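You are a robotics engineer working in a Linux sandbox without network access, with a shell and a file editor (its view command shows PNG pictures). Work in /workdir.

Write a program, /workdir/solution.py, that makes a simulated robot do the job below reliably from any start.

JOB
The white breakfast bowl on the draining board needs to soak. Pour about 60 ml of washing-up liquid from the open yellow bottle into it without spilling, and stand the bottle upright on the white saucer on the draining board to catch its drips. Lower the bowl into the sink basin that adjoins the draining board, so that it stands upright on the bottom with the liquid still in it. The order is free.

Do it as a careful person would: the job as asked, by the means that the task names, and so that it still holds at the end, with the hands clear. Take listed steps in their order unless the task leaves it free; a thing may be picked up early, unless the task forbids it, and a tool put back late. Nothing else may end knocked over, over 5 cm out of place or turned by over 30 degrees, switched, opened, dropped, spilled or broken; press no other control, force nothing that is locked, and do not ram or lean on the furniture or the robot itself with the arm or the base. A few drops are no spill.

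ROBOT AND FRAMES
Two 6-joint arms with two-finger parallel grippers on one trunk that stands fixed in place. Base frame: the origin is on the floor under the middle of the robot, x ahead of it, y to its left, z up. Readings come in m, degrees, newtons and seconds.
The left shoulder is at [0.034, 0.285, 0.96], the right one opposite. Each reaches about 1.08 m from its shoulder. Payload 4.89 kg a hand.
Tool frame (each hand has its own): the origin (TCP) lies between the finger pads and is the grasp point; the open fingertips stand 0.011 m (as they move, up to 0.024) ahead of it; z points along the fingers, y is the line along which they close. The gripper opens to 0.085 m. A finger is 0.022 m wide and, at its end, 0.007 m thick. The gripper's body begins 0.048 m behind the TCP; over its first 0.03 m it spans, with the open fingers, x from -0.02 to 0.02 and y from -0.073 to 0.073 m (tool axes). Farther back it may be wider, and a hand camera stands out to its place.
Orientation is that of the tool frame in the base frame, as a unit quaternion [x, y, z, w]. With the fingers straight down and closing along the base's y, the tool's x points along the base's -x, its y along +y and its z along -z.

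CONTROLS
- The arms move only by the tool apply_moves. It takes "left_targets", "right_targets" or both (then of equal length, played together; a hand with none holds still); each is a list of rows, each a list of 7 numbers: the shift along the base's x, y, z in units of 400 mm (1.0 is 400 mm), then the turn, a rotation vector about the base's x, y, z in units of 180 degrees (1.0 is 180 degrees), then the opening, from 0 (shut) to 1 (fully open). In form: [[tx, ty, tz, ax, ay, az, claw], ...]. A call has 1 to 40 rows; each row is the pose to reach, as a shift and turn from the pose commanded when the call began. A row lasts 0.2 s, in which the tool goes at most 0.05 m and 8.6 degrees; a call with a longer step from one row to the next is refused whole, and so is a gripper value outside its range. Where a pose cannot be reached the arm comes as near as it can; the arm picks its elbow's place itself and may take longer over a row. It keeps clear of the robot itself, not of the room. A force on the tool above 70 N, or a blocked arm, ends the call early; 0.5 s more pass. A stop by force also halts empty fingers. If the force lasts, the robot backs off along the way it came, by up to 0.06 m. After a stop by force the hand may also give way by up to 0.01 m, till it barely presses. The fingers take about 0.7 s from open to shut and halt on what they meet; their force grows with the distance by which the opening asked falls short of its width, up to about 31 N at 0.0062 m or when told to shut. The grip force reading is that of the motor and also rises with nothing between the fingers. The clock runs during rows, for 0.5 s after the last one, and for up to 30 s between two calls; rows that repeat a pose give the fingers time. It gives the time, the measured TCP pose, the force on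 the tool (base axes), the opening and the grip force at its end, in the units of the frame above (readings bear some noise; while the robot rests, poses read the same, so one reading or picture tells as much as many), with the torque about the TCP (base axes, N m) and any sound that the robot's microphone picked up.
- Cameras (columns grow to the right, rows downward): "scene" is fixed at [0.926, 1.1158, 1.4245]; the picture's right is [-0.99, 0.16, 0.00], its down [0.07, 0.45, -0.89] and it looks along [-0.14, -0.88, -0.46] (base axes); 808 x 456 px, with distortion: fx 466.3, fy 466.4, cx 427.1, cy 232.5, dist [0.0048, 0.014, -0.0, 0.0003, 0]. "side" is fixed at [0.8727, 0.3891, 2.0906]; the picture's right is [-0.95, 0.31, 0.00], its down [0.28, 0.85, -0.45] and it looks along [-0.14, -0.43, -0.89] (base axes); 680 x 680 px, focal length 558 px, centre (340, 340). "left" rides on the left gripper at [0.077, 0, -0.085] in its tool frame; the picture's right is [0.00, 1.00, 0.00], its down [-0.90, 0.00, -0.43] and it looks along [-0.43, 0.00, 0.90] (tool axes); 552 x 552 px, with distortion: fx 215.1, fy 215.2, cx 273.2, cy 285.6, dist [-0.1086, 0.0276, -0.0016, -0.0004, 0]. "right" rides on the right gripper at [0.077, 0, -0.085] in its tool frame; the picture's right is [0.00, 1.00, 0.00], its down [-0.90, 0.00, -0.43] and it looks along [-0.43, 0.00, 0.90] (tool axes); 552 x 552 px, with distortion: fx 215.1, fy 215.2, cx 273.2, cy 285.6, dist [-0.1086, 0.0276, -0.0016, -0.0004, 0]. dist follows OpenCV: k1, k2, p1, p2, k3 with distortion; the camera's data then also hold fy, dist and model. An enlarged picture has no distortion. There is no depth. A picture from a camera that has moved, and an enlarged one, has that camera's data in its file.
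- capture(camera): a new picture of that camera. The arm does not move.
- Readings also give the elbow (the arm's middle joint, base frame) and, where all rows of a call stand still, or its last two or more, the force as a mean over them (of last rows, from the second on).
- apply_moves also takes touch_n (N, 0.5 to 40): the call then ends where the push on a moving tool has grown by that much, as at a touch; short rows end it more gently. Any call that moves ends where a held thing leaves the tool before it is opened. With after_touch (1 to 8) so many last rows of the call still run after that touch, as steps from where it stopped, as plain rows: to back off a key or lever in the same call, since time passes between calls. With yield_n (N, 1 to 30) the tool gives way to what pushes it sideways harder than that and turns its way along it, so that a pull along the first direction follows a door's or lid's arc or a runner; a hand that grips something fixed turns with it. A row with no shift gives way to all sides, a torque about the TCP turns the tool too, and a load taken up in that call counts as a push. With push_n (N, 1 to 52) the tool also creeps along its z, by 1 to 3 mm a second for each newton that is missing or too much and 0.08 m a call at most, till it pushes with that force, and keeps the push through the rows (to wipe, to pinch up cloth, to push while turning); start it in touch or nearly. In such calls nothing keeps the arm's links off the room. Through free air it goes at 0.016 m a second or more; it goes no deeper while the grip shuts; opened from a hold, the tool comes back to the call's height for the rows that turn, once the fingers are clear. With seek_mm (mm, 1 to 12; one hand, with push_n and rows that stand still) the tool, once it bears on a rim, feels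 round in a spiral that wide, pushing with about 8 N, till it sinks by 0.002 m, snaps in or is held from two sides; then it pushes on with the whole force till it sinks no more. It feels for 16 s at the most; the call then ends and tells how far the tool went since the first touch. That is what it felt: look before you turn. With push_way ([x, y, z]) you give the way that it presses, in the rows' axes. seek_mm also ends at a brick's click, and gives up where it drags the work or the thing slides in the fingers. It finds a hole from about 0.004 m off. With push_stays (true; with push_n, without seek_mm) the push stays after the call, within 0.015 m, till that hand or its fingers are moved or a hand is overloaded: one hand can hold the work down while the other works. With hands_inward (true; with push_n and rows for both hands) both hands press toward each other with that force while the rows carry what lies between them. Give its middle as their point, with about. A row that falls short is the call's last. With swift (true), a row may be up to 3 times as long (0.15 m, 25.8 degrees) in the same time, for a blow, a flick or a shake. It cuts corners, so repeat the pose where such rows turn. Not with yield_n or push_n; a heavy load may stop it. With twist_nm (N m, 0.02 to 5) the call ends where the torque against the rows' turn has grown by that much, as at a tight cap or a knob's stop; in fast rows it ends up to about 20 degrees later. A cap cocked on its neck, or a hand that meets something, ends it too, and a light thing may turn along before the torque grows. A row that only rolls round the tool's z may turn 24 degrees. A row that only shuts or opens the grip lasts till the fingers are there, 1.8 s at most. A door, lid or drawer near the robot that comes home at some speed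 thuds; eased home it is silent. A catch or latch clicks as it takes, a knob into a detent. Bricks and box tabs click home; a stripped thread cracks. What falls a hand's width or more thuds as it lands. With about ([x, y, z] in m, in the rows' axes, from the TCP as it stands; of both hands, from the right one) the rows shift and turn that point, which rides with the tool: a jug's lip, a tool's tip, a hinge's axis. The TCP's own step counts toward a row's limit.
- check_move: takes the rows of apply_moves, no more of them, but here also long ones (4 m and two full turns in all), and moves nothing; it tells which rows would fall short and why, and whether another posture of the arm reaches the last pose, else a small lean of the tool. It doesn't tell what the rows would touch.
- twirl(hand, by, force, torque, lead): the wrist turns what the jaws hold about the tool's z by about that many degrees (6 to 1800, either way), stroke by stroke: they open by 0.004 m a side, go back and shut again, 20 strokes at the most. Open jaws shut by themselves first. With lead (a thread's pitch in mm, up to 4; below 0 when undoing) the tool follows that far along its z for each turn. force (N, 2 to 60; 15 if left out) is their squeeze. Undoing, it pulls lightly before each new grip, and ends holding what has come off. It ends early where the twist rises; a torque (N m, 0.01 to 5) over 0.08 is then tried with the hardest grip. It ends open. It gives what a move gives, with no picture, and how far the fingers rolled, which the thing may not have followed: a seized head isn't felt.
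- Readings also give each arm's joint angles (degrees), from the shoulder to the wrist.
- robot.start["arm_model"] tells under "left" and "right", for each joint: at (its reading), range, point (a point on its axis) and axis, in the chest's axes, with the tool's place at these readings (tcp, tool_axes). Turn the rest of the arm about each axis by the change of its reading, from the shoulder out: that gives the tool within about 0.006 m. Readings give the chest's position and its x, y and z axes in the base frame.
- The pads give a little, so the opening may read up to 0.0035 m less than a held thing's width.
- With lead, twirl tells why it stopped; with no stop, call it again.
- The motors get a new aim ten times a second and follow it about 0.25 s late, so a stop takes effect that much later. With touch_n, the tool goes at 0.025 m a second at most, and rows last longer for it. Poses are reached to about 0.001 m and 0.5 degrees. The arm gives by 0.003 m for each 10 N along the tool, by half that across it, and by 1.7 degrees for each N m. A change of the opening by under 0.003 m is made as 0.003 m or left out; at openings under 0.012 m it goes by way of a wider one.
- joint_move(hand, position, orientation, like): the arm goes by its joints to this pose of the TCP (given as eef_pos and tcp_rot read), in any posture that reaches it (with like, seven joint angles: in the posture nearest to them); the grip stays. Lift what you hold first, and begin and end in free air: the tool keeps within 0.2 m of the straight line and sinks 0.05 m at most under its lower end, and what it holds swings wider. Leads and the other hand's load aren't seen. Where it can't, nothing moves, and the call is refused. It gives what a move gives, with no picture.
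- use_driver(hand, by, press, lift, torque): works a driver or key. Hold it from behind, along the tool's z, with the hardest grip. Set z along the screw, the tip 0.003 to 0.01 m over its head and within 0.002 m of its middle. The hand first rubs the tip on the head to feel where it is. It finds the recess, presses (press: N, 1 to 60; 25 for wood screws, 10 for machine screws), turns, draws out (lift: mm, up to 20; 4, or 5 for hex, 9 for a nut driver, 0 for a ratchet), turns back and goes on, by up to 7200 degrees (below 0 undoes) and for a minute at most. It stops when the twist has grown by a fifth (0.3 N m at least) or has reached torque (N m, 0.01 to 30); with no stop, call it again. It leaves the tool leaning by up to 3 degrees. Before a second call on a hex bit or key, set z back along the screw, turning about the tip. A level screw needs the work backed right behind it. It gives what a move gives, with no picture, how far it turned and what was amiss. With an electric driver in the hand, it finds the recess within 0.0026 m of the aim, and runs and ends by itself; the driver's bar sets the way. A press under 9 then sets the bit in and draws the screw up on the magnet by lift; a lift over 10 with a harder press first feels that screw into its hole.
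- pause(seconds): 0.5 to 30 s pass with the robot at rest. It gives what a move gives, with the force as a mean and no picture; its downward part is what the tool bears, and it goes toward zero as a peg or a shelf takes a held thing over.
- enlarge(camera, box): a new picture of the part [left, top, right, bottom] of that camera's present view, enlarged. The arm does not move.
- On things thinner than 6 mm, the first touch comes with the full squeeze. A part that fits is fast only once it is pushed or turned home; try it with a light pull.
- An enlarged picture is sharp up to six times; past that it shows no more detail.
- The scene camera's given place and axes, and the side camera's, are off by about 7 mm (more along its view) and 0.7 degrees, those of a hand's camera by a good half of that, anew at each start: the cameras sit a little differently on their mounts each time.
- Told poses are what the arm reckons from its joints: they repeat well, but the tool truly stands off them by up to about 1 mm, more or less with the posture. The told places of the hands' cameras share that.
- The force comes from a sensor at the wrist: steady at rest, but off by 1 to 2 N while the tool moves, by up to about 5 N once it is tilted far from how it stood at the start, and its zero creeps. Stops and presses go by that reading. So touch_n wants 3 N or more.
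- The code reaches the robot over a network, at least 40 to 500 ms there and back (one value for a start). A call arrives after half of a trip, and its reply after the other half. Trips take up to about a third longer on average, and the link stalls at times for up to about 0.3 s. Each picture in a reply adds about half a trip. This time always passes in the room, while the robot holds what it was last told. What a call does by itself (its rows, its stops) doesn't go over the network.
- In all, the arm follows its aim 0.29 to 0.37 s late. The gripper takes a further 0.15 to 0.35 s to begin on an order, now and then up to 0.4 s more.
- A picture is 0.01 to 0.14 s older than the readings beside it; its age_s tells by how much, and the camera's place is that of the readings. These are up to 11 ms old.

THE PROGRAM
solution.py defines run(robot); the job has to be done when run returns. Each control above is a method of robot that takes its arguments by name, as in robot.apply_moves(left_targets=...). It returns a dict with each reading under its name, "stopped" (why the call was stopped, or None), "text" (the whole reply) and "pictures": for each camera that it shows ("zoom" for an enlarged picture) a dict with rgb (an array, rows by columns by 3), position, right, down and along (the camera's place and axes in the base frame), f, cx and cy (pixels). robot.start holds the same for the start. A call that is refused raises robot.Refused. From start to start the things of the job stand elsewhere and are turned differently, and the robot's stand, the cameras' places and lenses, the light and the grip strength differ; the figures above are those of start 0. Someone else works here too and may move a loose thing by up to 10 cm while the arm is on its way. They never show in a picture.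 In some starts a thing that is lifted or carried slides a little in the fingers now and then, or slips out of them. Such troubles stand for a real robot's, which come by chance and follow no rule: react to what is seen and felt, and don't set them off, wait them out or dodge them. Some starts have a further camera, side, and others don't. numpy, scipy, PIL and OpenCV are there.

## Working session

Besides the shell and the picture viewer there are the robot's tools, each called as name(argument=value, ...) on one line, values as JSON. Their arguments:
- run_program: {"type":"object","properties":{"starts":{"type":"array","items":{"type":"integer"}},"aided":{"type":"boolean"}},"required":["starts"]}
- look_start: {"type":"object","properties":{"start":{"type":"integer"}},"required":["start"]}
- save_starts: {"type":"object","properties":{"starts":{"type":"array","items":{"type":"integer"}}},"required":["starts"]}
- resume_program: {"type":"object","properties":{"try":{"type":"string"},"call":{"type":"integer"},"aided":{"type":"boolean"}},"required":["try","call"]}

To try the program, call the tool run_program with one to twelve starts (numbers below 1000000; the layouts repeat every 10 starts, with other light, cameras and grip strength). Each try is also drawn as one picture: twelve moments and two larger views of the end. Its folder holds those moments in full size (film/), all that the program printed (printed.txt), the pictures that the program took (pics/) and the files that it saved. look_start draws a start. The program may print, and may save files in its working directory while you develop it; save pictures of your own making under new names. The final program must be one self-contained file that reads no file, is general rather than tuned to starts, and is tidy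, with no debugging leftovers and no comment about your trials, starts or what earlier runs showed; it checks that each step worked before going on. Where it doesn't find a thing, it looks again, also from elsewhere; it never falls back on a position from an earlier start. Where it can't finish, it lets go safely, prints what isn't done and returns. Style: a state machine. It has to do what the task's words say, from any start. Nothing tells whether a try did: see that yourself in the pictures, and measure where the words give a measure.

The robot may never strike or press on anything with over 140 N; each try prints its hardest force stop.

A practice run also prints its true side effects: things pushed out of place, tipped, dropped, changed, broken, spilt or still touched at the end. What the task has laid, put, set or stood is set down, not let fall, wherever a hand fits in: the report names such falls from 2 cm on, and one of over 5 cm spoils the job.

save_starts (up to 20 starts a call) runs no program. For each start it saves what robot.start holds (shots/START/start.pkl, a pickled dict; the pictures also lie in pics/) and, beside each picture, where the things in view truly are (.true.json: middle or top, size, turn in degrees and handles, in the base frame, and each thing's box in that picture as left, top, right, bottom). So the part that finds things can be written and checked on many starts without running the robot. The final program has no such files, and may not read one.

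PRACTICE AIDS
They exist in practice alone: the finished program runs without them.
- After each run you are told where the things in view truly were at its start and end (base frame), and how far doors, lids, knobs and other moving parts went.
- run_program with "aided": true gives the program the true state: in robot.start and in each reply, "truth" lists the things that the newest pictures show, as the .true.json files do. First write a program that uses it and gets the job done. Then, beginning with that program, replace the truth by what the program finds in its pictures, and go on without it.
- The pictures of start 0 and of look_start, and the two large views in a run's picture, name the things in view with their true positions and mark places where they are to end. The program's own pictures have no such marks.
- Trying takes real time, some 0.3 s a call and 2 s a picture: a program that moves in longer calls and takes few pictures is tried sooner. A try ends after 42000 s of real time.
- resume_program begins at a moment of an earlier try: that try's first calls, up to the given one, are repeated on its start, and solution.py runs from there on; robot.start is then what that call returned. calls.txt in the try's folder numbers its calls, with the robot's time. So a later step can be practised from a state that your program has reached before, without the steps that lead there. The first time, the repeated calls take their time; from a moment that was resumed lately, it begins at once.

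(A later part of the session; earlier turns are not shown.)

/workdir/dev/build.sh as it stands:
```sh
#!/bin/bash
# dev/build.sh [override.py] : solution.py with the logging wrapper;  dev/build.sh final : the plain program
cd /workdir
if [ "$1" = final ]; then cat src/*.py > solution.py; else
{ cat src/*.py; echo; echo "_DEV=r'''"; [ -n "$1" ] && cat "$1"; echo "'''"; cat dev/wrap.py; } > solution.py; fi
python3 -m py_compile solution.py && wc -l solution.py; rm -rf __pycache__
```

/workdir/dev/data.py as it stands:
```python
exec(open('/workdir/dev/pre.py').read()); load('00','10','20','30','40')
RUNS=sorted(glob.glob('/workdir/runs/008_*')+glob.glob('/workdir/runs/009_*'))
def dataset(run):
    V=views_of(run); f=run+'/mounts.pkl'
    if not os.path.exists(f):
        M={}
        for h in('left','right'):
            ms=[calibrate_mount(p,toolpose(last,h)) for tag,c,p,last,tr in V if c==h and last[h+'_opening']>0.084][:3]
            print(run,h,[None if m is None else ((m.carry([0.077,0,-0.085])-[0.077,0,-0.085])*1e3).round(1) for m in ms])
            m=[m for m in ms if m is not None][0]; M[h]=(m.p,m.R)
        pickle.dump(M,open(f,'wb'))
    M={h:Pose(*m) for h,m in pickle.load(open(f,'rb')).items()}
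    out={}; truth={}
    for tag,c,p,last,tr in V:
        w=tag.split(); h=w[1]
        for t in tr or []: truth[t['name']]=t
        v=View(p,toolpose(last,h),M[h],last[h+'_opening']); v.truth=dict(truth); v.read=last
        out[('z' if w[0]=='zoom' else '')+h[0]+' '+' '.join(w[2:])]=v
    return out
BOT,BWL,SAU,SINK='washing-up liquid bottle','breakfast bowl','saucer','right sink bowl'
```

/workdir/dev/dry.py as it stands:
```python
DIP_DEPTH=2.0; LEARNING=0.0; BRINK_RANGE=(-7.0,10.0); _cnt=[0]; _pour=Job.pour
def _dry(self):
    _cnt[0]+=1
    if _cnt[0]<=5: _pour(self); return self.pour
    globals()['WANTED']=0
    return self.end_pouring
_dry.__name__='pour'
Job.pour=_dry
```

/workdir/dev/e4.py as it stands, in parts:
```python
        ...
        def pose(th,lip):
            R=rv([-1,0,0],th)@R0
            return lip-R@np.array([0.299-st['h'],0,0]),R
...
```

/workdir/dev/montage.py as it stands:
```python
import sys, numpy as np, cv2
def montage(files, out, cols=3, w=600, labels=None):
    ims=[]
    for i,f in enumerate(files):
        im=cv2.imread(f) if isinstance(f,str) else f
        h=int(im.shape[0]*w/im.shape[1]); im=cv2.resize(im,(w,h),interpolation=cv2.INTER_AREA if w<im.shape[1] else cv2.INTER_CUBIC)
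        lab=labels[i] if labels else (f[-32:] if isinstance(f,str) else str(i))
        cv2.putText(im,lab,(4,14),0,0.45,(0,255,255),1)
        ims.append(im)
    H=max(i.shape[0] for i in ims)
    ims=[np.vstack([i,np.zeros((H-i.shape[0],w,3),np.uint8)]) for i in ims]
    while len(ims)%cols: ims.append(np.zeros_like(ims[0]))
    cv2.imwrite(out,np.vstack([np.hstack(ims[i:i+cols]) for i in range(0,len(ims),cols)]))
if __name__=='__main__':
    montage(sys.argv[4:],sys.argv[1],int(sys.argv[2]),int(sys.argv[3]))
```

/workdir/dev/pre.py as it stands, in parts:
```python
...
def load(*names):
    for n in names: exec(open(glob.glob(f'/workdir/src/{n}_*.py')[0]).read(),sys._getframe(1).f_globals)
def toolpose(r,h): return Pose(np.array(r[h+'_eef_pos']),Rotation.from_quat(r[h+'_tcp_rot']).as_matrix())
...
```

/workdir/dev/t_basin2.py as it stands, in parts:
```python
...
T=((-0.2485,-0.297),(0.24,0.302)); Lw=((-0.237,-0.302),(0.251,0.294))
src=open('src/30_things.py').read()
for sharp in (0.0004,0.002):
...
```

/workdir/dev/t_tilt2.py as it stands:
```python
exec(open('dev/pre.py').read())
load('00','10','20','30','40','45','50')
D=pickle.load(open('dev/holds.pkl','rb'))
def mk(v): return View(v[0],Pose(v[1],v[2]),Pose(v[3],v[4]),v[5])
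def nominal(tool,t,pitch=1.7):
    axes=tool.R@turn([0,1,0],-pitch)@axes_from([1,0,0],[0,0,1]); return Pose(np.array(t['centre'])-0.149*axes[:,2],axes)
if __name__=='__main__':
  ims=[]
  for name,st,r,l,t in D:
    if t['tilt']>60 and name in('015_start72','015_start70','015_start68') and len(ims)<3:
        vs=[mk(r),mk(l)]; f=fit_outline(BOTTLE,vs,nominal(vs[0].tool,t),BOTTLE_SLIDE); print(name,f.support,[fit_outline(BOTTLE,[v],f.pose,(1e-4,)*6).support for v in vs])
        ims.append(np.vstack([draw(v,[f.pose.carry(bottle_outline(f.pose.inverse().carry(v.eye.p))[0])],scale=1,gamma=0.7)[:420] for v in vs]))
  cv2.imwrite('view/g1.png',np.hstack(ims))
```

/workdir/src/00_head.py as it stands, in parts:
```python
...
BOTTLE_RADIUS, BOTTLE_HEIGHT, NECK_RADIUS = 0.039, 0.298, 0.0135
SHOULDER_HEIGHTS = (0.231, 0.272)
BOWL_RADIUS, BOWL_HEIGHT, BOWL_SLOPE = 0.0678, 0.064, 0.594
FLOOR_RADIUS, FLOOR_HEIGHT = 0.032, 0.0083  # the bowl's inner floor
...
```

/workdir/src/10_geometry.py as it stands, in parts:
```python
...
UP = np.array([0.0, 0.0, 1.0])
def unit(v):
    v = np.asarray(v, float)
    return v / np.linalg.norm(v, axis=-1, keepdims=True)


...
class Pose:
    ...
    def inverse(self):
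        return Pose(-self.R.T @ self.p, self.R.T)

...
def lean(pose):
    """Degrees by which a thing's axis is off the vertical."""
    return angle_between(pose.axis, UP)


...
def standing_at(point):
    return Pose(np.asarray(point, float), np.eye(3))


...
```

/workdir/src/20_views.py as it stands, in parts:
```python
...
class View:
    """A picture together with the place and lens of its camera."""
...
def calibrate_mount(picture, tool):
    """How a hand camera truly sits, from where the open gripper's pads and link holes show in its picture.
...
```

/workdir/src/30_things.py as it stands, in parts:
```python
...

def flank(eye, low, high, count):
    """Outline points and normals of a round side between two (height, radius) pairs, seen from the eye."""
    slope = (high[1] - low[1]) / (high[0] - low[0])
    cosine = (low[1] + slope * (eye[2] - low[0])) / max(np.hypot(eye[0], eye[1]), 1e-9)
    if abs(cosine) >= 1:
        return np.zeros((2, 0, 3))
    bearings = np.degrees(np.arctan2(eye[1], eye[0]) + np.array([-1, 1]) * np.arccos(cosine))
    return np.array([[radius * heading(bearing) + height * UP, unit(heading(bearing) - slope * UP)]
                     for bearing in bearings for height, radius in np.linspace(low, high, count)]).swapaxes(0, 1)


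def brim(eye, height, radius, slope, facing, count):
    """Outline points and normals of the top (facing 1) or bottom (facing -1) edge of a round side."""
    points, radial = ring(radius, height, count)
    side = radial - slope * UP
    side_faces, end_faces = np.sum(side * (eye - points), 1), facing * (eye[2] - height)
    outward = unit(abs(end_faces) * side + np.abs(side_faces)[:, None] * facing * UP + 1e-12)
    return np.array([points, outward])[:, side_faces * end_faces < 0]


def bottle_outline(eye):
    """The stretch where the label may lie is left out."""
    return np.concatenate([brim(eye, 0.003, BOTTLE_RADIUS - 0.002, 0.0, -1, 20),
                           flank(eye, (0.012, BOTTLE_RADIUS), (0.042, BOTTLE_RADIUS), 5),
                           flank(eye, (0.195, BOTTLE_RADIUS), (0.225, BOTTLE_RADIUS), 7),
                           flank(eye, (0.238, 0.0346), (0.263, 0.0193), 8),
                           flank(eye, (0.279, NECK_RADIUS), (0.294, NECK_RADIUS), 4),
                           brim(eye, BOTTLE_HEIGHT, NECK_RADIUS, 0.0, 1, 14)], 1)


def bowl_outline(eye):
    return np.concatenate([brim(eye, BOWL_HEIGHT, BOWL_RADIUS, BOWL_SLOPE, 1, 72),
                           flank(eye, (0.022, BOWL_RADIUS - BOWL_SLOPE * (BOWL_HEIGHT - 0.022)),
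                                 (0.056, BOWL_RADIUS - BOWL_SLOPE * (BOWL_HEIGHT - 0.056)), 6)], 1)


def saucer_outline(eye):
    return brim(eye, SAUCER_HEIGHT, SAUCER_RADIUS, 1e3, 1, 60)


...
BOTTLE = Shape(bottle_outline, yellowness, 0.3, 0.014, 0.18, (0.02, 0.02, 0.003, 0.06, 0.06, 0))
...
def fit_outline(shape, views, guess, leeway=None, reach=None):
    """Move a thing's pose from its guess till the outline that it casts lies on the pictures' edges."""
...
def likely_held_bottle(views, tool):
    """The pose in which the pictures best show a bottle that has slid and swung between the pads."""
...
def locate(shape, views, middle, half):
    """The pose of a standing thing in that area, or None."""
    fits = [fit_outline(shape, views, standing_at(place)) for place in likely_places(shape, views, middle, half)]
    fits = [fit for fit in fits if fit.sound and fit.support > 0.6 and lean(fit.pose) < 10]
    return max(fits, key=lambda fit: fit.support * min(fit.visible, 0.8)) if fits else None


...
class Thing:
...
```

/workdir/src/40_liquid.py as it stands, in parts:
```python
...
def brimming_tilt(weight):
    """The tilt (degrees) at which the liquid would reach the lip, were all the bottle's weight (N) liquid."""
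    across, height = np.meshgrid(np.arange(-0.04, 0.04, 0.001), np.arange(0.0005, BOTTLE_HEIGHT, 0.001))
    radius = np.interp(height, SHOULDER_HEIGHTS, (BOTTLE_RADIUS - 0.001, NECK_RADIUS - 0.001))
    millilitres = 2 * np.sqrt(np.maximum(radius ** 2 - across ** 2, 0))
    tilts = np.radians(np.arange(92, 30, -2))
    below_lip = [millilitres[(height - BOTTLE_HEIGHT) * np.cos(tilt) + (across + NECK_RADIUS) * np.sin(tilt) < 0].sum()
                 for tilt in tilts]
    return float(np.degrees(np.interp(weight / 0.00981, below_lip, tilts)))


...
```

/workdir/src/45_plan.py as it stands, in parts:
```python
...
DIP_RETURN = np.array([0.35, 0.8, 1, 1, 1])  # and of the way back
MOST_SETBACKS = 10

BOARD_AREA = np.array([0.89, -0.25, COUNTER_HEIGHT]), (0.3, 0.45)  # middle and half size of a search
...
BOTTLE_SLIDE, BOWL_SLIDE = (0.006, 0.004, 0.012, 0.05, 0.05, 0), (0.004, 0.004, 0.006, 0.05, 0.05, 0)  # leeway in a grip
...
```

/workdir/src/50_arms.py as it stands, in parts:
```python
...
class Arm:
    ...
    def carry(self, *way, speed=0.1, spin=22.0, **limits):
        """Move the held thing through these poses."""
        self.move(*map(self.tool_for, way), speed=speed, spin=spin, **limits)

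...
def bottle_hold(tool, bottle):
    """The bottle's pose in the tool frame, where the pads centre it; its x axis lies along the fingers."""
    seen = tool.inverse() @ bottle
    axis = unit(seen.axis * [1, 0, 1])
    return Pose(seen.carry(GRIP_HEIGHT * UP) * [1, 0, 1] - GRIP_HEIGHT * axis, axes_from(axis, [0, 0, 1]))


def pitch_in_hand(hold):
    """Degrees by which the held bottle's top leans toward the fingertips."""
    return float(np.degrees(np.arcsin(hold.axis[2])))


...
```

```bash
cd /workdir; cp -r src dev/src_0929a; python3 - <<'E'
import re
p='src/00_head.py'; s=open(p).read()
s=s.replace("""SHOULDER_HEIGHTS = (0.231, 0.272)
""","""BOTTLE_PROFILE = ((0.0, 0.19, 0.222, 0.226, 0.23, 0.234, 0.238, 0.272, BOTTLE_HEIGHT),  # heights, and the radii there
                  (BOTTLE_RADIUS, 0.0387, 0.0382, 0.038, 0.0374, 0.0362, 0.0344, NECK_RADIUS, NECK_RADIUS))
""")
open(p,'w').write(s)
p='src/30_things.py'; s=open(p).read()
a=s.index('def flank('); b=s.index('def brim(')
s=s[:a]+'''def bottle_radius(height):
    return np.interp(height, *BOTTLE_PROFILE, left=0.0, right=0.0)


def bowl_radius(height):
    return BOWL_RADIUS - BOWL_SLOPE * (BOWL_HEIGHT - height)


def flank(eye, radius, heights):
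    """Outline points and normals of a round side whose radius is a function of the height, seen from the eye."""
    slopes = (radius(heights + 0.001) - radius(heights - 0.001)) / 0.002
    cosines = (radius(heights) + slopes * (eye[2] - heights)) / max(np.hypot(eye[0], eye[1]), 1e-9)
    heights, slopes, cosines = (np.tile(values[np.abs(cosines) < 1], 2)[:, None] for values in (heights, slopes, cosines))
    bearings = np.arctan2(eye[1], eye[0]) + np.repeat([-1, 1], len(heights) // 2)[:, None] * np.arccos(cosines)
    radial = np.hstack([np.cos(bearings), np.sin(bearings), 0 * bearings])
    return np.array([radius(heights) * radial + heights * UP, unit(radial - slopes * UP)])


'''+s[b:]
a=s.index('def bottle_outline('); b=s.index('def saucer_outline(')
s=s[:a]+'''def bottle_outline(eye):
    """Left out are the label, the collar, and what is seen against or hidden by the bottle itself."""
    heights = np.r_[0.012:0.043:0.0075, 0.195:0.264:0.004, 0.279:0.295:0.005]
    outline = np.concatenate([brim(eye, 0.003, BOTTLE_RADIUS - 0.002, 0.0, -1, 20), flank(eye, bottle_radius, heights),
                              brim(eye, BOTTLE_HEIGHT, NECK_RADIUS, 0.0, 1, 20)], 1)
    beside = outline[0] + 0.004 * outline[1]
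    sights = beside + np.linspace(-0.2, 0.2, 81)[:, None, None] * unit(beside - eye)
    return outline[:, np.all(np.hypot(sights[..., 0], sights[..., 1]) > bottle_radius(sights[..., 2]), 0)]


def bowl_outline(eye):
    return np.concatenate([brim(eye, BOWL_HEIGHT, BOWL_RADIUS, BOWL_SLOPE, 1, 72),
                           flank(eye, bowl_radius, np.linspace(0.022, 0.056, 6))], 1)


'''+s[b:]
open(p,'w').write(s)
p='src/40_liquid.py'; s=open(p).read()
s=s.replace("""    radius = np.interp(height, SHOULDER_HEIGHTS, (BOTTLE_RADIUS - 0.001, NECK_RADIUS - 0.001))
    millilitres = 2 * np.sqrt(np.maximum(radius ** 2 - across ** 2, 0))
""","""    millilitres = 2 * np.sqrt(np.maximum((bottle_radius(height) - 0.0008) ** 2 - across ** 2, 0))
""")
open(p,'w').write(s)
E
cat > dev/t_tilt5.py <<'E'
exec(open('dev/t_tilt2.py').read().split("if __name__")[0])
if len(sys.argv)>1:
    for f in sorted(glob.glob(sys.argv[1]+'/[0-5]*.py')): exec(open(f).read())
print([round(brimming_tilt(w),2) for w in (4.5,5.2,6,7,7.8)])
R=[];prev={}
for name,st,r,l,t in D:
    vs=[mk(r),mk(l)]; tool=vs[0].tool
    gs=[tool@prev[name] if name in prev else nominal(tool,t), likely_held_bottle(vs,tool)]
    fs=[fit_outline(BOTTLE,vs,g,BOTTLE_SLIDE) for g in gs]; f=max(fs,key=lambda f:f.support)
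    prev[name]=bottle_hold(tool,f.pose); P=tool@prev[name]
    e=(f.pose.carry(0.149*UP)-t['centre'])*1e3; e2=(P.carry(0.149*UP)-t['centre'])*1e3
    R.append((t['tilt'],f.support,f.visible,np.linalg.norm(e),np.linalg.norm(e2),lean(f.pose)-t['tilt'],fs[0].support,fs[1].support))
    if t['tilt']>30 or f.support<0.6: print(name,st,t['tilt'],'sup %.2f %.2f vis %.2f'%(fs[0].support,fs[1].support,f.visible),e.round(1),'%.1f %.1f'%(lean(f.pose),lean(P)),prev[name].inverse().p,'%.1f'%pitch_in_hand(prev[name]))
R=np.array(R)
for m in (R[:,0]<30,R[:,0]>=30): print(m.sum(),np.percentile(R[m,1:],[0,10,50,90,100],axis=0).round(2))
E
(python3 dev/t_tilt5.py dev/src_0929a | tail -10 > /tmp/old.txt &) ; time python3 dev/t_tilt5.py; sleep 5; cat /tmp/old.txt;  python3 - <<'E'
exec(open('dev/pre.py').read())
for f in sorted(glob.glob('dev/src_0929a/[0-5]*.py')): exec(open(f).read())
print([round(brimming_tilt(w),2) for w in (4.5,5.2,6,7,7.8)])
E
```

```text
[87.32, 86.08, 84.64, 82.8, 81.2]
013_start41 aim_bottle 74 sup 0.78 0.32 vis 0.51 [-1.4  1.9 -0.7] 73.6 73.7 [-0.0057  0.      0.1575] -0.5
013_start42 aim_bottle 75 sup 0.81 0.84 vis 0.63 [-1.5  0.4 -0.4] 74.6 75.0 [-0.0055  0.      0.1547] 3.0
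013_start43 aim_bottle 75 sup 0.84 0.82 vis 0.60 [-0.5  1.3  1.2] 74.4 74.6 [-0.0096  0.      0.1537] 2.4
013_start44 aim_bottle 75 sup 0.78 0.82 vis 0.69 [2.1 1.9 0.8] 74.8 74.5 [-0.0066  0.      0.1546] 1.1
013_start45 aim_bottle 74 sup 0.86 0.85 vis 0.57 [-2.9  1.8  0.1] 74.3 74.3 [-0.0047  0.      0.1556] 3.8
013_start46 aim_bottle 75 sup 0.82 0.75 vis 0.60 [-0.6  1.9 -0.3] 74.7 74.3 [-0.0065  0.      0.1557] 1.3
013_start47 aim_bottle 72 sup 0.79 0.80 vis 0.61 [-1.   2.2 -0. ] 72.1 72.3 [-0.0099  0.      0.152 ] 1.8
013_start48 aim_bottle 73 sup 0.80 0.58 vis 0.61 [ 2.5  2.1 -0.5] 72.4 72.5 [-0.0101  0.      0.1544] 0.6
013_start49 aim_bottle 75 sup 0.76 0.43 vis 0.63 [-3.9  1.8 -0.8] 74.2 74.8 [-0.0175  0.      0.207 ] 3.9
014_start51 aim_bottle 74 sup 0.68 0.66 vis 0.67 [-0.7  0.9 -0.8] 74.0 74.1 [-0.0057  0.      0.1562] -0.7
014_start52 aim_bottle 74 sup 0.82 0.73 vis 0.60 [-1.1  2.   1.9] 74.1 74.1 [-0.0035  0.      0.1553] 2.1
014_start53 aim_bottle 71 sup 0.69 0.14 vis 0.54 [ 6.8 -1.7  2.2] 73.1 72.0 [-0.0156  0.      0.1558] 0.8
014_start54 aim_bottle 74 sup 0.83 0.82 vis 0.70 [-3.3  0.6 -0.8] 73.8 74.0 [-0.0053  0.      0.1897] 3.4
014_start55 aim_bottle 75 sup 0.84 0.84 vis 0.76 [-1.  -0.1  0.3] 75.5 75.2 [-0.0096  0.      0.1751] 0.9
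014_start56 aim_bottle 75 sup 0.71 0.70 vis 0.64 [ 1.2  1.2 -0.6] 75.0 74.6 [-0.0087  0.      0.154 ] 0.3
014_start57 aim_bottle 75 sup 0.78 0.79 vis 0.54 [-3.   1.8 -0.4] 74.6 75.2 [-0.0048  0.      0.1537] 3.0
014_start58 aim_bottle 77 sup 0.83 0.84 vis 0.69 [1.4 3.3 1.1] 76.6 76.4 [-0.0106  0.      0.1548] 1.1
014_start59 aim_bottle 74 sup 0.76 0.68 vis 0.60 [1.1 0.6 0.4] 74.3 74.2 [-0.0086  0.      0.154 ] 3.0
014_start60 aim_bottle 75 sup 0.78 0.79 vis 0.69 [-0.6  0.9  0.7] 75.4 75.6 [-0.0091  0.      0.1923] 2.7
014_start61 aim_bottle 74 sup 0.84 0.84 vis 0.67 [0.2 1.5 0.4] 74.0 74.3 [-0.0073  0.      0.1572] -1.8
015_start50 aim_bottle 76 sup 0.77 0.77 vis 0.69 [0.8 2.5 0.7] 75.8 75.7 [-0.0068  0.      0.1541] 2.6
015_start62 aim_bottle 75 sup 0.77 0.72 vis 0.63 [1.7 1.4 1.3] 74.8 75.0 [-0.0084  0.      0.1564] 1.1
015_start63 aim_bottle 77 sup 0.71 0.69 vis 0.69 [-1.5  0.7  1.4] 76.8 76.8 [-0.0063  0.      0.1535] 3.1
015_start64 aim_bottle 79 sup 0.78 0.78 vis 0.70 [0.5 1.6 0.9] 79.3 79.2 [-0.0094  0.      0.1549] 1.9
015_start65 aim_bottle 78 sup 0.74 0.74 vis 0.69 [0.  2.  1.3] 78.8 78.4 [-0.0102  0.      0.1555] 1.8
015_start66 aim_bottle 77 sup 0.81 0.81 vis 0.69 [0.2 1.7 1. ] 77.0 76.6 [-0.0086  0.      0.1536] 1.0
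015_start67 aim_bottle 77 sup 0.80 0.81 vis 0.69 [-1.   1.9 -0. ] 77.0 77.2 [-0.0057  0.      0.1553] 2.6
015_start68 aim_bottle 78 sup 0.81 0.81 vis 0.76 [ 0.5  1.6 -0.2] 77.7 78.1 [-0.0107  0.      0.1656] 1.1
015_start69 aim_bottle 76 sup 0.86 0.83 vis 0.67 [0.  1.8 1. ] 76.2 76.3 [-0.0053  0.      0.1546] 2.0
015_start70 aim_bottle 73 sup 0.59 0.75 vis 0.67 [-1.8  0.5  0.8] 73.4 74.9 [-0.004   0.      0.1558] -4.8
015_start71 aim_bottle 77 sup 0.86 0.83 vis 0.69 [-0.9  1.9  0.1] 77.1 77.1 [-0.0051  0.      0.1555] -0.0
015_start72 aim_bottle 78 sup 0.75 0.75 vis 0.75 [1.5 1.  1.7] 77.7 77.8 [-0.0099  0.      0.1541] 1.1
015_start72 secure_bottle 78 sup 0.76 0.76 vis 1.00 [1.7 1.8 2.4] 78.0 77.8 [-0.0102  0.      0.1532] 1.8
015_start72 aim_bottle 78 sup 0.71 0.71 vis 0.72 [1.3 0.3 1.3] 77.6 77.8 [-0.0097  0.      0.1543] 0.8
146 [[ 0.64  0.75  0.27  0.25 -1.58  0.15  0.29]
 [ 0.69  0.89  1.01  0.94 -0.63  0.68  0.68]
 [ 0.83  1.    1.91  1.77  0.18  0.82  0.82]
 [ 0.96  1.    3.49  3.32  1.02  0.96  0.96]
 [ 1.    1.    5.46  5.45  3.41  1.    1.  ]]
34 [[ 0.68  0.51  1.03  0.97 -0.8   0.59  0.14]
 [ 0.71  0.58  1.46  1.41 -0.45  0.71  0.6 ]
 [ 0.8   0.67  2.12  2.14 -0.03  0.78  0.77]
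 [ 0.84  0.74  3.52  3.5   0.38  0.84  0.84]
 [ 0.86  1.    7.35  6.86  2.09  0.86  0.85]]
[87.33, 86.08, 84.65, 82.81, 81.21]
real	0m49.735s
user	0m48.393s
sys	0m0.876s
```

```bash
cd /workdir; sed -i 's/^MOST_SETBACKS = 10/MOST_SETBACKS = 15/' src/45_plan.py; cat /tmp/old.txt | tail -10; cat dev/t_find.py | head -30; cat dev/t_fine.py | head -40
```

```text
146 [[ 0.6   0.77  0.32  0.43 -1.62  0.12  0.6 ]
 [ 0.71  0.91  0.95  0.77 -0.66  0.69  0.69]
 [ 0.79  1.    1.94  1.86  0.2   0.78  0.78]
 [ 0.91  1.    3.26  3.07  0.94  0.91  0.91]
 [ 1.    1.    5.99  5.97  4.    1.    1.  ]]
34 [[ 0.49  0.5   0.69  1.02 -1.18  0.45  0.14]
 [ 0.58  0.55  1.62  1.25 -0.77  0.56  0.18]
 [ 0.68  0.63  2.53  2.39 -0.17  0.67  0.49]
 [ 0.78  0.73  3.96  3.84  0.43  0.77  0.74]
 [ 0.86  1.    6.05  5.94  0.81  0.86  0.79]]
exec(open('/workdir/dev/data.py').read())
def rep(n,f,t,h,t0):
    if f is None: print('  ',n,'NONE'); return
    c=f.pose.carry([0,0,h]); tc=np.array(t.get('centre',t.get('top')))
    print('  %-14s err'%n,((c-tc)*1e3).round(1),'tilt %.1f/%s'%(angle_between(f.pose.axis,UP),t.get('tilt')),(np.degrees(f.pose.axis[:2])).round(1),'sup %.2f vis %.2f  %.1fs'%(f.support,f.visible,time.time()-t0))
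if __name__=='__main__':
  for r in RUNS:
    D=dataset(r); print(r); T=D['l survey'].truth; mid=np.array([0.89,-0.25,0.881])
    t=time.time(); rep('bottle',locate(BOTTLE,[D['l survey'],D['r survey']],mid,(0.3,0.45)),T[BOT],0.149,t)
    t=time.time(); rep('bowl',locate(BOWL,[D['l survey'],D['l basin']],mid,(0.3,0.45)),T[BWL],0.032,t)
    t=time.time(); rep('saucer',locate(SAUCER,[D['l survey'],D['l basin']],mid,(0.3,0.45)),T[SAU],0.008,t)
    t=time.time(); rep('basin',locate(BASIN,[D['l basin']],np.array([0.9,0.35,0.56]),(0.2,0.25)),T[SINK],0,t)
exec(open('/workdir/dev/t_find.py').read().split("if __name__")[0])
rng=np.random.default_rng(0)
def at(t,h): return np.array(t['centre'])-h*UP
HELD=(0.004,0.004,0.012,0.05,0.05,0)
which=sys.argv[1]
for r in RUNS:
    D=dataset(r); print(r)
    def go(n,shape,keys,name,h,half=0.12,z=None):
        vs=[D[k] for k in keys]; T=vs[-1].truth[name]; m=at(T,h)+np.r_[rng.uniform(-.08,.08,2),0]
        if z: m[2]=z
        t=time.time(); f=locate(shape,vs,m,(half,half)); rep(n,f,T,h,t); return f
    if which=='bottle':
        f=go('near r',BOTTLE,['r near'],BOT,0.149,z=0.881)
        f=go('near r+l',BOTTLE,['l survey','r near'],BOT,0.149,z=0.881)
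        t=time.time(); rep('around',fit_outline(BOTTLE,[D['r around']],f.pose,reach=0.006),D['r around'].truth[BOT],0.149,t)
        grip=D['r around'].tool.inverse()@f.pose
        for n,keys in(('held r',['r held']),('held r+l',['r held','l held']),('tilt r',['r tilted']),('tilt r+l',['r tilted','l tilted'])):
            if keys[0] not in D: continue
            t=time.time(); g=fit_outline(BOTTLE,[D[k] for k in keys],D[keys[0]].tool@grip,HELD); rep(n,g,D[keys[-1]].truth[BOT],0.149,t)
        go('placed',BOTTLE,['l placed','r placed'],BOT,0.149,z=0.888)
    else:
        go('saucer z',SAUCER,['zl saucer'],SAU,0.008,z=0.881,half=0.09)
        go('saucer',SAUCER,['l saucer'],SAU,0.008,z=0.881)
        go('watch',BOWL,['l watch'],BWL,0.032,z=0.881)
        go('watch z',BOWL,['l watch','zl bowl'],BWL,0.032,z=0.881)
        go('far',BOWL,['l bowl far'],BWL,0.032,z=0.881)
        f=go('near',BOWL,['l bowl near'],BWL,0.032,z=0.881)
        v=D['l bowl held']; g=standing_at(at(v.truth[BWL],0.032)+[0.003,-0.003,0.002])
        t=time.time(); f=fit_outline(BOWL,[v],g,(0.005,0.005,0.005,0.08,0.08,0)); rep('held',f,v.truth[BWL],0.032,t)
        o=-level(v.tool.axis); print('       lean out/tangent',np.degrees([f.pose.axis@o,f.pose.axis@np.cross(UP,o)]).round(1))
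        grip=v.tool.inverse()@f.pose
        for k in('l over basin','l in basin'):
            v=D[k]; t=time.time(); rep(k,fit_outline(BOWL,[v],v.tool@grip,(0.005,0.005,0.005,0.08,0.08,0)),v.truth[BWL],0.032,t)
        go('end',BOWL,['l end'],BWL,0.032,z=0.56)
```

```bash
cd /workdir; cat > dev/t_surv.py <<'E'
exec(open('dev/pre.py').read())
load('00','10','20','30','40','45','50')
import warnings
if len(sys.argv)>1:
    for f in sorted(glob.glob(sys.argv[1]+'/[0-5]*.py')): exec(open(f).read())
S=[];C=[]
for run in sorted(glob.glob('runs/01[45]_*')):
    L=pickle.load(open(f'{run}/log.pkl','rb')); last=None; M={}; V={}; th=Thing('bottle',BOTTLE); out=[]; prev=None
    for i,(st,n,kw,r,dt) in enumerate(L):
        if 'left_eef_pos' in r: last=r
        if n=='capture':
            h=kw['camera']; tool=toolpose(last,h); p=r['pictures'][h]
            if h not in M: M[h]=calibrate_mount(p,tool)
            V[h]=View(p,tool,M[h],last[h+'_opening'])
            t=[t for t in r['truth'] if t['name'].endswith('bottle')]
            if not t: prev=h; continue
            t=t[0]
            if st=='survey' and h=='right':
                f=locate(BOTTLE,[V['left'],V['right']],*BOARD_AREA); th.pose=f.pose
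                S.append((f.support,f.visible,1e3*np.linalg.norm(f.pose.carry(0.149*UP)-t['centre'])))
            elif st in('take_bottle','inspect','stand_bottle') and h=='left' and prev=='right' and last['right_opening']>0.08:
                g=th.pose if st=='take_bottle' else standing_at(np.array(t['centre'])-0.149*UP+[0.003,0.003,0])
                f=fit_outline(BOTTLE,[V['right'],V['left']],g); th.pose=f.pose
                C.append((f.support,f.visible,1e3*np.linalg.norm(f.pose.carry(0.149*UP)-t['centre']),abs(lean(f.pose)-t['tilt'])))
                if f.support<0.62: print(run,st,np.round(C[-1],2))
            prev=h
for a in (S,C): print(len(a)); print(np.percentile(a,[0,10,50,90,100],axis=0).round(2))
v=V['right']; print(fit_outline(BOTTLE,[v],Pose(v.eye.p-0.1*UP,np.eye(3))))
E
python3 dev/t_surv.py dev/src_0929a > /tmp/old.txt 2>&1 & python3 dev/t_surv.py; wait; echo OLD; cat /tmp/old.txt
```

```text
29
[[ 0.69  1.    2.65]
 [ 0.72  1.    3.05]
 [ 0.83  1.    4.66]
 [ 0.9   1.    6.63]
 [ 0.97  1.   13.98]]
157
[[0.69 1.   0.66 0.07]
 [0.76 1.   2.12 0.26]
 [0.86 1.   3.65 0.96]
 [0.94 1.   4.87 1.56]
 [1.   1.   9.39 2.18]]
Fit(pose=Pose(p=array([ 0.6346, -0.2172,  0.913 ]), R=array([[1., 0., 0.],
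       [0., 1., 0.],
       [0., 0., 1.]])), support=0.0, visible=nan)
OLD
<string>:109: RuntimeWarning: Mean of empty slice.
numpy/_core/_methods.py:136: RuntimeWarning: invalid value encountered in divide
  ret = um.true_divide(
numpy/_core/fromnumeric.py:3860: RuntimeWarning: Mean of empty slice.
  return _methods._mean(a, axis=axis, dtype=dtype,
numpy/_core/_methods.py:144: RuntimeWarning: invalid value encountered in scalar divide
  ret = ret.dtype.type(ret / rcount)
29
[[ 0.7   1.    2.61]
 [ 0.76  1.    3.19]
 [ 0.85  1.    4.31]
 [ 0.93  1.    6.42]
 [ 0.99  1.   13.69]]
157
[[0.69 1.   0.96 0.04]
 [0.78 1.   1.86 0.25]
 [0.86 1.   3.11 0.88]
 [0.93 1.   4.58 1.49]
 [1.   1.   9.29 2.5 ]]
Fit(pose=Pose(p=array([ 0.6346, -0.2172,  0.913 ]), R=array([[1., 0., 0.],
       [0., 1., 0.],
       [0., 0., 1.]])), support=0.0, visible=nan)<string>:109: RuntimeWarning: Mean of empty slice.
numpy/_core/_methods.py:136: RuntimeWarning: invalid value encountered in divide
  ret = um.true_divide(
numpy/_core/fromnumeric.py:3860: RuntimeWarning: Mean of empty slice.
  return _methods._mean(a, axis=axis, dtype=dtype,
numpy/_core/_methods.py:144: RuntimeWarning: invalid value encountered in scalar divide
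  ret = ret.dtype.type(ret / rcount)
```

```bash
cd /workdir; dev/build.sh dev/dry.py
```

```text
1162 solution.py
```

run_program(starts=[50,68,70,72,54,55,60,73,74,75,76,77], aided=true)

```text
start 50: the program ran to its end; ended at 295 s after 134 calls; force stops 0; side effects: none; picture: runs/016_start50/film.png
truly, at the start (base frame, m): washing-up liquid bottle middle [0.928, -0.38, 1.03], turned 13.0 degrees; breakfast bowl middle [0.697, -0.044, 0.913], turned -72.0 degrees; saucer middle [0.983, -0.074, 0.888], turned -105.0 degrees; right sink bowl top [0.885, 0.365, 0.56], turned -90.0 degrees
truly, at the end (base frame, m): washing-up liquid bottle middle [0.984, -0.073, 1.037], turned 32.0 degrees; breakfast bowl middle [0.791, 0.302, 0.592], turned 176.0 degrees; saucer middle [0.983, -0.074, 0.888], turned -105.0 degrees; right sink bowl top [0.885, 0.365, 0.56], turned -90.0 degrees
take_bowl: the bowl is not where it was
real 785 t 293.5 amount 0.0

start 68: the program ran to its end; ended at 222 s after 116 calls; force stops 0; side effects: none; picture: runs/016_start68/film.png
truly, at the start (base frame, m): washing-up liquid bottle middle [0.697, -0.326, 1.03], turned -161.0 degrees; breakfast bowl middle [0.761, -0.09, 0.914], turned 80.0 degrees; saucer middle [1.064, -0.105, 0.89], turned -50.0 degrees; right sink bowl top [0.885, 0.365, 0.56], turned -90.0 degrees
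truly, at the end (base frame, m): washing-up liquid bottle middle [1.073, -0.103, 1.038], turned -149.0 degrees; breakfast bowl middle [0.795, 0.296, 0.592], turned -17.0 degrees; saucer middle [1.064, -0.105, 0.89], turned -50.0 degrees; right sink bowl top [0.885, 0.365, 0.56], turned -90.0 degrees
real 601 t 220.9 amount 0.0

start 70: the program ran to its end; ended at 286 s after 143 calls; force stops 0; side effects: none; picture: runs/016_start70/film.png
truly, at the start (base frame, m): washing-up liquid bottle middle [0.928, -0.38, 1.03], turned 13.0 degrees; breakfast bowl middle [0.697, -0.044, 0.913], turned -72.0 degrees; saucer middle [0.983, -0.074, 0.888], turned -105.0 degrees; right sink bowl top [0.885, 0.365, 0.56], turned -90.0 degrees
truly, at the end (base frame, m): washing-up liquid bottle middle [0.984, -0.072, 1.037], turned 35.0 degrees; breakfast bowl middle [0.796, 0.298, 0.592], turned 178.0 degrees; saucer middle [0.983, -0.074, 0.888], turned -105.0 degrees; right sink bowl top [0.885, 0.365, 0.56], turned -90.0 degrees
truly, parts that move: sink tap spout turns from -75 (shut) to 75 (open) degrees: -24 at the start, -24 to -24 on the way, -24 at the end
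aim_bottle: stopped in row 18 (right hand): the force on the tool changed by as much as was asked; the command
take_bowl: the bowl is not where it was
real 778 t 285.1 amount 0.0

start 72: the program ran to its end; ended at 232 s after 133 calls; force stops 0; side effects: none; picture: runs/016_start72/film.png
truly, at the start (base frame, m): washing-up liquid bottle middle [0.791, -0.27, 1.029], turned -5.0 degrees; breakfast bowl middle [0.726, -0.137, 0.914], turned 4.0 degrees; saucer middle [0.942, -0.116, 0.888], turned -172.0 degrees; right sink bowl top [0.885, 0.365, 0.56], turned -90.0 degrees
truly, at the end (base frame, m): washing-up liquid bottle middle [0.942, -0.114, 1.037], turned 2.0 degrees; breakfast bowl middle [0.797, 0.295, 0.592], turned -96.0 degrees; saucer middle [0.942, -0.116, 0.888], turned -172.0 degrees; right sink bowl top [0.885, 0.365, 0.56], turned -90.0 degrees
take_bowl: the bowl is not where it was
real 649 t 231.8 amount 0.0

start 54: the program ran to its end; ended at 214 s after 152 calls; force stops 0; side effects: none; picture: runs/016_start54/film.png
truly, at the start (base frame, m): washing-up liquid bottle middle [0.784, -0.221, 1.029], turned 53.0 degrees; breakfast bowl middle [0.787, -0.012, 0.912], turned -143.0 degrees; saucer middle [0.989, -0.165, 0.889], turned 53.0 degrees; right sink bowl top [0.885, 0.365, 0.56], turned -90.0 degrees
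truly, at the end (base frame, m): washing-up liquid bottle middle [0.984, -0.165, 1.038], turned 55.0 degrees; breakfast bowl middle [0.795, 0.294, 0.592], turned 103.0 degrees; saucer middle [0.989, -0.165, 0.889], turned 53.0 degrees; right sink bowl top [0.885, 0.365, 0.56], turned -90.0 degrees
truly, parts that move: sink tap spout turns from -75 (shut) to 75 (open) degrees: -24 at the start, -24 to -24 on the way, -24 at the end
take_bottle: the bottle has slid too far in the fingers
real 614 t 213.9 amount 0.0

start 55: the program ran to its end; ended at 230 s after 115 calls; force stops 0; side effects: none; picture: runs/016_start55/film.png
truly, at the start (base frame, m): washing-up liquid bottle middle [0.761, -0.262, 1.031], turned -53.0 degrees; breakfast bowl middle [0.683, -0.033, 0.912], turned -30.0 degrees; saucer middle [0.96, 0.036, 0.888], turned -125.0 degrees; right sink bowl top [0.885, 0.415, 0.56], turned -90.0 degrees
truly, at the end (base frame, m): washing-up liquid bottle middle [0.959, 0.038, 1.037], turned -40.0 degrees; breakfast bowl middle [0.797, 0.343, 0.592], turned -130.0 degrees; saucer middle [0.96, 0.036, 0.888], turned -125.0 degrees; right sink bowl top [0.885, 0.415, 0.56], turned -90.0 degrees
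real 613 t 229.1 amount 0.0

start 60: the program ran to its end; ended at 203 s after 128 calls; force stops 0; side effects: none; picture: runs/016_start60/film.png
truly, at the start (base frame, m): washing-up liquid bottle middle [0.928, -0.38, 1.03], turned 13.0 degrees; breakfast bowl middle [0.697, -0.044, 0.913], turned -72.0 degrees; saucer middle [0.983, -0.074, 0.888], turned -105.0 degrees; right sink bowl top [0.885, 0.365, 0.56], turned -90.0 degrees
truly, at the end (base frame, m): washing-up liquid bottle middle [0.986, -0.073, 1.037], turned 35.0 degrees; breakfast bowl middle [0.795, 0.295, 0.592], turned -169.0 degrees; saucer middle [0.983, -0.074, 0.888], turned -105.0 degrees; right sink bowl top [0.885, 0.365, 0.56], turned -90.0 degrees
truly, parts that move: sink tap spout turns from -75 (shut) to 75 (open) degrees: -24 at the start, -24 to -24 on the way, -24 at the end
stand_bottle: stopped in row 19 (right hand): the force on the tool changed by as much as was asked; the comma
real 599 t 202.6 amount 0.0

start 73: the program ran to its end; ended at 222 s after 115 calls; force stops 0; side effects: none; picture: runs/016_start73/film.png
truly, at the start (base frame, m): washing-up liquid bottle middle [0.911, -0.429, 1.031], turned 170.0 degrees; breakfast bowl middle [0.724, -0.108, 0.914], turned -58.0 degrees; saucer middle [0.997, -0.202, 0.89], turned 82.0 degrees; right sink bowl top [0.885, 0.315, 0.56], turned -90.0 degrees
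truly, at the end (base frame, m): washing-up liquid bottle middle [0.991, -0.199, 1.038], turned -179.0 degrees; breakfast bowl middle [0.796, 0.247, 0.592], turned -157.0 degrees; saucer middle [0.997, -0.202, 0.89], turned 82.0 degrees; right sink bowl top [0.885, 0.315, 0.56], turned -90.0 degrees
truly, parts that move: sink tap spout turns from -75 (shut) to 75 (open) degrees: -24 at the start, -24 to -24 on the way, -24 at the end
real 604 t 221.5 amount 0.0

start 74: the program ran to its end; ended at 254 s after 133 calls; force stops 0; side effects: none; picture: runs/016_start74/film.png
truly, at the start (base frame, m): washing-up liquid bottle middle [0.784, -0.221, 1.029], turned 53.0 degrees; breakfast bowl middle [0.787, -0.012, 0.912], turned -143.0 degrees; saucer middle [0.989, -0.165, 0.889], turned 53.0 degrees; right sink bowl top [0.885, 0.365, 0.56], turned -90.0 degrees
truly, at the end (base frame, m): washing-up liquid bottle middle [0.983, -0.162, 1.038], turned 54.0 degrees; breakfast bowl middle [0.792, 0.294, 0.592], turned 110.0 degrees; saucer middle [0.989, -0.165, 0.889], turned 53.0 degrees; right sink bowl top [0.885, 0.365, 0.56], turned -90.0 degrees
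take_bowl: the bowl is not where it was
real 697 t 253.6 amount 0.0

start 75: the program ran to its end; ended at 290 s after 186 calls; force stops 0; side effects: none; picture: runs/016_start75/film.png
truly, at the start (base frame, m): washing-up liquid bottle middle [0.747, -0.262, 1.031], turned -53.0 degrees; breakfast bowl middle [0.683, -0.033, 0.912], turned -30.0 degrees; saucer middle [0.96, 0.036, 0.888], turned -125.0 degrees; right sink bowl top [0.885, 0.415, 0.56], turned -90.0 degrees
truly, at the end (base frame, m): washing-up liquid bottle middle [0.961, 0.039, 1.037], turned -48.0 degrees; breakfast bowl middle [0.792, 0.341, 0.592], turned -125.0 degrees; saucer middle [0.96, 0.036, 0.888], turned -125.0 degrees; right sink bowl top [0.885, 0.415, 0.56], turned -90.0 degrees
stand_bottle: the bottle has slid too far in the fingers
take_bowl: the bowl is not where it was
carry_bowl: the bowl does not sit in the hand as it should
carry_bowl: the bowl does not sit in the hand as it should
real 818 t 289.6 amount 0.0

start 76: the program ran to its end; ended at 329 s after 169 calls; force stops 0; side effects: none; picture: runs/016_start76/film.png
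truly, at the start (base frame, m): washing-up liquid bottle middle [0.697, -0.336, 1.03], turned -38.0 degrees; breakfast bowl middle [0.739, -0.029, 0.914], turned 104.0 degrees; saucer middle [0.973, -0.075, 0.888], turned 63.0 degrees; right sink bowl top [0.885, 0.365, 0.56], turned -90.0 degrees
truly, at the end (base frame, m): washing-up liquid bottle middle [0.975, -0.075, 1.037], turned -25.0 degrees; breakfast bowl middle [0.795, 0.291, 0.592], turned -1.0 degrees; saucer middle [0.973, -0.075, 0.888], turned 63.0 degrees; right sink bowl top [0.885, 0.365, 0.56], turned -90.0 degrees
truly, parts that move: sink tap spout turns from -75 (shut) to 75 (open) degrees: -24 at the start, -24 to -24 on the way, -24 at the end
take_bottle: the bottle has slid too far in the fingers
take_bowl: the bowl is not where it was
real 885 t 328.2 amount 0.0

start 77: the program ran to its end; ended at 204 s after 115 calls; force stops 0; side effects: none; picture: runs/016_start77/film.png
truly, at the start (base frame, m): washing-up liquid bottle middle [0.783, -0.403, 1.029], turned 96.0 degrees; breakfast bowl middle [0.774, -0.119, 0.913], turned -141.0 degrees; saucer middle [1.009, -0.137, 0.89], turned -34.0 degrees; right sink bowl top [0.885, 0.365, 0.56], turned -90.0 degrees
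truly, at the end (base frame, m): washing-up liquid bottle middle [1.003, -0.135, 1.039], turned 115.0 degrees; breakfast bowl middle [0.795, 0.293, 0.592], turned 119.0 degrees; saucer middle [1.009, -0.137, 0.89], turned -34.0 degrees; right sink bowl top [0.885, 0.365, 0.56], turned -90.0 degrees
real 560 t 203.9 amount 0.0
```

```bash
cd /workdir; cut -c1-200 runs/016_start75/dev.txt | grep -v "confirm bottle" | tail -48; echo; grep -A14 "== stand_bottle" runs/016_start60/dev.txt | cut -c1-200 | head -40;  grep -A14 "== aim_bottle" runs/016_start70/dev.txt | cut -c1-200 | head -30
```

```text
== survey call 80 t 124.9 real 374 amount 0.0 
    find bottle err [-2.5  1.2  1. ] tilt 1.2/0 
    find saucer err [-0.5  0.4  0.7] tilt 3.2/0 
    find bowl err [1.1 1.2 0.9] tilt 2.1/0 
== take_bottle call 86 t 135.2 real 400 amount 0.0 
    hold err [-1.  -0.8  1.2] tilt 0.1/0 sup 0.89 vis 1.00 hold [-0.1559 -0.      0.0029] [0.9995 0.     0.0327] open 0.0732
== stand_bottle call 108 t 155.7 real 460 amount 0.0 
    confirm saucer err [-1.   1.8  1.3] tilt 2.0/0 sup 1.00 vis 1.00
    confirm saucer err [-1.4  2.4  2. ] tilt 2.1/0 sup 0.75 vis 1.00
    hold err [-0.2 -0.4  1.2] tilt 0.3/1 sup 0.99 vis 0.81 hold [-0.1555  0.      0.004 ] [ 0.9995 -0.      0.0327] open 0.0732
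    confirm saucer err [-1.6  2.8  2. ] tilt 1.7/0 sup 0.78 vis 1.00
    hold err [ 0.5 -0.4  0.8] tilt 0.3/0 sup 0.96 vis 1.00 hold [-0.1559 -0.      0.0041] [0.9995 0.     0.0305] open 0.0732
    confirm saucer err [-1.7  3.1  2.1] tilt 1.6/0 sup 0.78 vis 1.00
    hold err [ 0.4 -0.3  1.2] tilt 0.5/1 sup 0.92 vis 1.00 hold [-0.1559  0.      0.0045] [ 0.9996 -0.      0.0297] open 0.0732
== take_bowl call 129 t 191.6 real 578 amount 0.0 
    confirm bowl err [-1.5  0.4 -0.3] tilt 0.5/0 sup 1.00 vis 1.00
    confirm bowl err [-0.4  0.7 -1.1] tilt 0.5/0 sup 1.00 vis 0.85
    confirm bowl FAILED sup 0.21 vis 0.78 err [-0.3 68.6 -1.4] tilt 1.0/0 old err [-10.4  77.7  -1.1] tilt 0.5/0
take_bowl: the bowl is not where it was
== recover call 135 t 200.4 real 600 amount 0.0 
== survey call 141 t 210.3 real 625 amount 0.0 
    find bottle err [-3.7  0.4  2.3] tilt 0.2/0 
    find bowl err [1.4 0.5 0.3] tilt 2.0/0 
== take_bowl call 147 t 221.2 real 659 amount 0.0 
    confirm bowl err [-1.4  0.6 -0.4] tilt 0.7/0 sup 1.00 vis 1.00
    confirm bowl err [-0.5  0.5 -0.9] tilt 0.6/0 sup 1.00 vis 0.85
    confirm bowl err [-0.1  0.4 -1.5] tilt 0.8/0 sup 0.92 vis 0.81
    confirm bowl err [ 0.   0.5 -1.8] tilt 0.7/0 sup 0.81 vis 0.75
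    bowl hold nominal err [-0.2 -5.3  1.4] tilt 0.4/4 fit err [-2.7  2.  -1.3] tilt 4.0/4 sup 0.81 vis 0.46 open 0.0043
== carry_bowl call 159 t 237.6 real 695 amount 0.0 
    bowl hold nominal err [ 1.5  4.3 12.4] tilt 0.3/5 fit err [ 4.9 -0.5 17.3] tilt 6.9/5 sup 0.49 vis 0.53 open 0.0035
carry_bowl: the bowl does not sit in the hand as it should
== recover call 162 t 250.3 real 727 amount 0.0 
== carry_bowl call 164 t 253.2 real 734 amount 0.0 
    bowl hold nominal err [ 1.3  4.6 12.7] tilt 0.3/5 fit err [ 3.9 -1.1 16.6] tilt 6.7/5 sup 0.47 vis 0.52 open 0.0035
carry_bowl: the bowl does not sit in the hand as it should
== recover call 167 t 255.8 real 741 amount 0.0 
== carry_bowl call 169 t 258.4 real 747 amount 0.0 
    bowl hold nominal err [ 2.   4.7 13. ] tilt 0.3/5 fit err [ 5.4 -1.  17. ] tilt 6.9/5 sup 0.53 vis 0.52 open 0.0035
== lower_bowl call 172 t 261.0 real 754 amount 0.0 
    bowl hold nominal err [ 2.2  4.2 13.1] tilt 0.3/5 fit err [ 6.6  0.8 11.6] tilt 5.5/5 sup 0.81 vis 0.51 open 0.0035
== inspect call 180 t 283.0 real 803 amount 0.0 
    find bowl err [ 0.5  0.6 -0.7] tilt 0.7/0 
    confirm bowl err [ 0.4  1.  -0.1] tilt 1.2/0 sup 0.83 vis 1.00
    confirm bowl err [ 0.9  0.8 -2.4] tilt 2.0/0 sup 0.81 vis 1.00
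done: about 0 ml poured into the bowl (0 ml measured)
done: bottle stood upright on the saucer
done: bowl stood upright in the basin with its liquid

== stand_bottle call 66 t 94.6 real 290 amount 0.0 
    confirm saucer err [ 0.6 -0.2  0.2] tilt 1.9/0 sup 1.00 vis 1.00
stand_bottle: stopped in row 19 (right hand): the force on the tool changed by as much as was asked; the commanded pose now lies on the row's line, as far along as the tool got
== recover call 70 t 106.6 real 324 amount 0.0 
== secure_bottle call 70 t 106.6 real 324 amount 0.0 
    hold err [-1.7 -1.   2.9] tilt 0.3/2 sup 0.67 vis 1.00 hold [-0.1627 -0.     -0.0022] [0.9987 0.     0.0513] open 0.072
== survey call 74 t 111.2 real 339 amount 0.0 
    find saucer err [0.5 1.  0.6] tilt 2.5/0 
    find bowl err [1.3 0.3 0.8] tilt 3.2/2 
== stand_bottle call 78 t 119.6 real 369 amount 0.0 
    confirm saucer err [ 1.  -0.2  0.2] tilt 1.9/0 sup 1.00 vis 1.00
    confirm saucer err [0.3 0.6 1.2] tilt 1.6/0 sup 0.75 vis 1.00
    hold err [ 0.5 -0.2  3.2] tilt 0.9/2 sup 0.98 vis 0.81 hold [-0.1623 -0.      0.0032] [0.9994 0.     0.0339] open 0.0724
    confirm saucer err [0.2 0.9 1.1] tilt 1.4/0 sup 0.78 vis 1.00
    hold err [-0.1 -0.7  2.5] tilt 0.2/1 sup 0.94 vis 1.00 hold [-0.1638 -0.      0.0028] [0.9994 0.     0.0341] open 0.0724
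    confirm saucer err [0.2 0.9 1.1] tilt 1.4/0 sup 0.78 vis 1.00
    hold err [-0.3  0.1  3.3] tilt 0.4/1 sup 0.88 vis 1.00 hold [-0.1626 -0.      0.0032] [0.9995 0.     0.0312] open 0.072
    confirm bottle err [-0.5  2.   1.6] tilt 0.5/0 sup 1.00 vis 1.00
== take_bowl call 99 t 145.9 real 450 amount 0.0 
    confirm bowl err [0.2 1.4 0.2] tilt 2.6/2 sup 1.00 vis 1.00
    confirm bowl err [ 0.7  1.7 -0.3] tilt 2.6/2 sup 1.00 vis 0.82
    confirm bowl err [ 1.1  1.3 -0.6] tilt 2.6/2 sup 0.98 vis 0.79
    confirm bowl err [ 1.6  1.7 -0.6] tilt 2.9/2 sup 0.97 vis 0.74
    bowl hold nominal err [2.5 0.5 0.4] tilt 0.5/2 fit err [-1.6  3.5  0.6] tilt 2.3/2 sup 0.86 vis 0.49 open 0.0064
== aim_bottle call 30 t 49.9 real 131 amount 0.0 
    confirm bowl err [1.  0.8 3.6] tilt 3.1/2 sup 1.00 vis 0.93
aim_bottle: stopped in row 18 (right hand): the force on the tool changed by as much as was asked; the commanded pose now lies on the row's line, as far along as the tool got
== recover call 32 t 60.4 real 158 amount 0.0 
== secure_bottle call 32 t 60.4 real 158 amount 0.0 
    hold err [-3.2  0.3  0.8] tilt 1.5/0 sup 0.88 vis 1.00 hold [-0.1605 -0.      0.0001] [0.999  0.     0.0452] open 0.0733
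== survey call 36 t 65.5 real 173 amount 0.0 
    find saucer err [-0.1 -0.5  1.3] tilt 3.0/0 
    find bowl err [ 0.4 -0.1 -0.3] tilt 3.2/2 
== aim_bottle call 40 t 75.0 real 205 amount 0.0 
    confirm bowl err [1.  2.5 3.3] tilt 3.4/2 sup 0.99 vis 1.00
    hold err [-1.7 -0.2  1.3] tilt 1.1/1 sup 0.91 vis 1.00 hold [-0.1675 -0.      0.0037] [0.9997 0.     0.0243] open 0.0733
    confirm bowl err [-0.2  0.2  0.2] tilt 2.7/2 sup 1.00 vis 1.00
    hold err [-0.8  0.6  0.5] tilt 75.7/76 sup 0.77 vis 0.76 hold [-0.1717 -0.      0.0014] [0.9992 0.     0.0404] open 0.0737
    confirm bowl err [-0.2  0.2  0.2] tilt 2.7/2 sup 1.00 vis 1.00
    confirm bowl err [-0.  -0.2 -1. ] tilt 2.3/2 sup 1.00 vis 1.00
== pour call 50 t 93.0 real 270 amount 0.0 brink +-7.00
    hold err [-0.7  0.6  0.7] tilt 75.5/75 sup 0.76 vis 0.76 hold [-0.1716 -0.      0.0006] [0.999  0.     0.0445] open 0.0737
== pour call 55 t 101.0 real 297 amount 0.0 brink +-7.00
    hold err [-0.9  0.4  1.1] tilt 75.5/75 sup 0.80 vis 0.76 hold [-0.1716 -0.      0.002 ] [0.9993 0.     0.0386] open 0.0737
== pour call 60 t 109.0 real 318 amount 0.0 brink +-7.00
    hold err [-0.5  0.9  0.5] tilt 75.3/75 sup 0.77 vis 0.76 hold [-0.1719 -0.      0.0012] [0.9991 0.     0.0415] open 0.0737
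== pour call 65 t 117.0 real 342 amount 0.0 brink +-7.00
    hold err [0.5 0.8 1.1] tilt 75.6/75 sup 0.81 vis 0.76 hold [-0.1719 -0.      0.0034] [0.9994 0.     0.0334] open 0.0737
```

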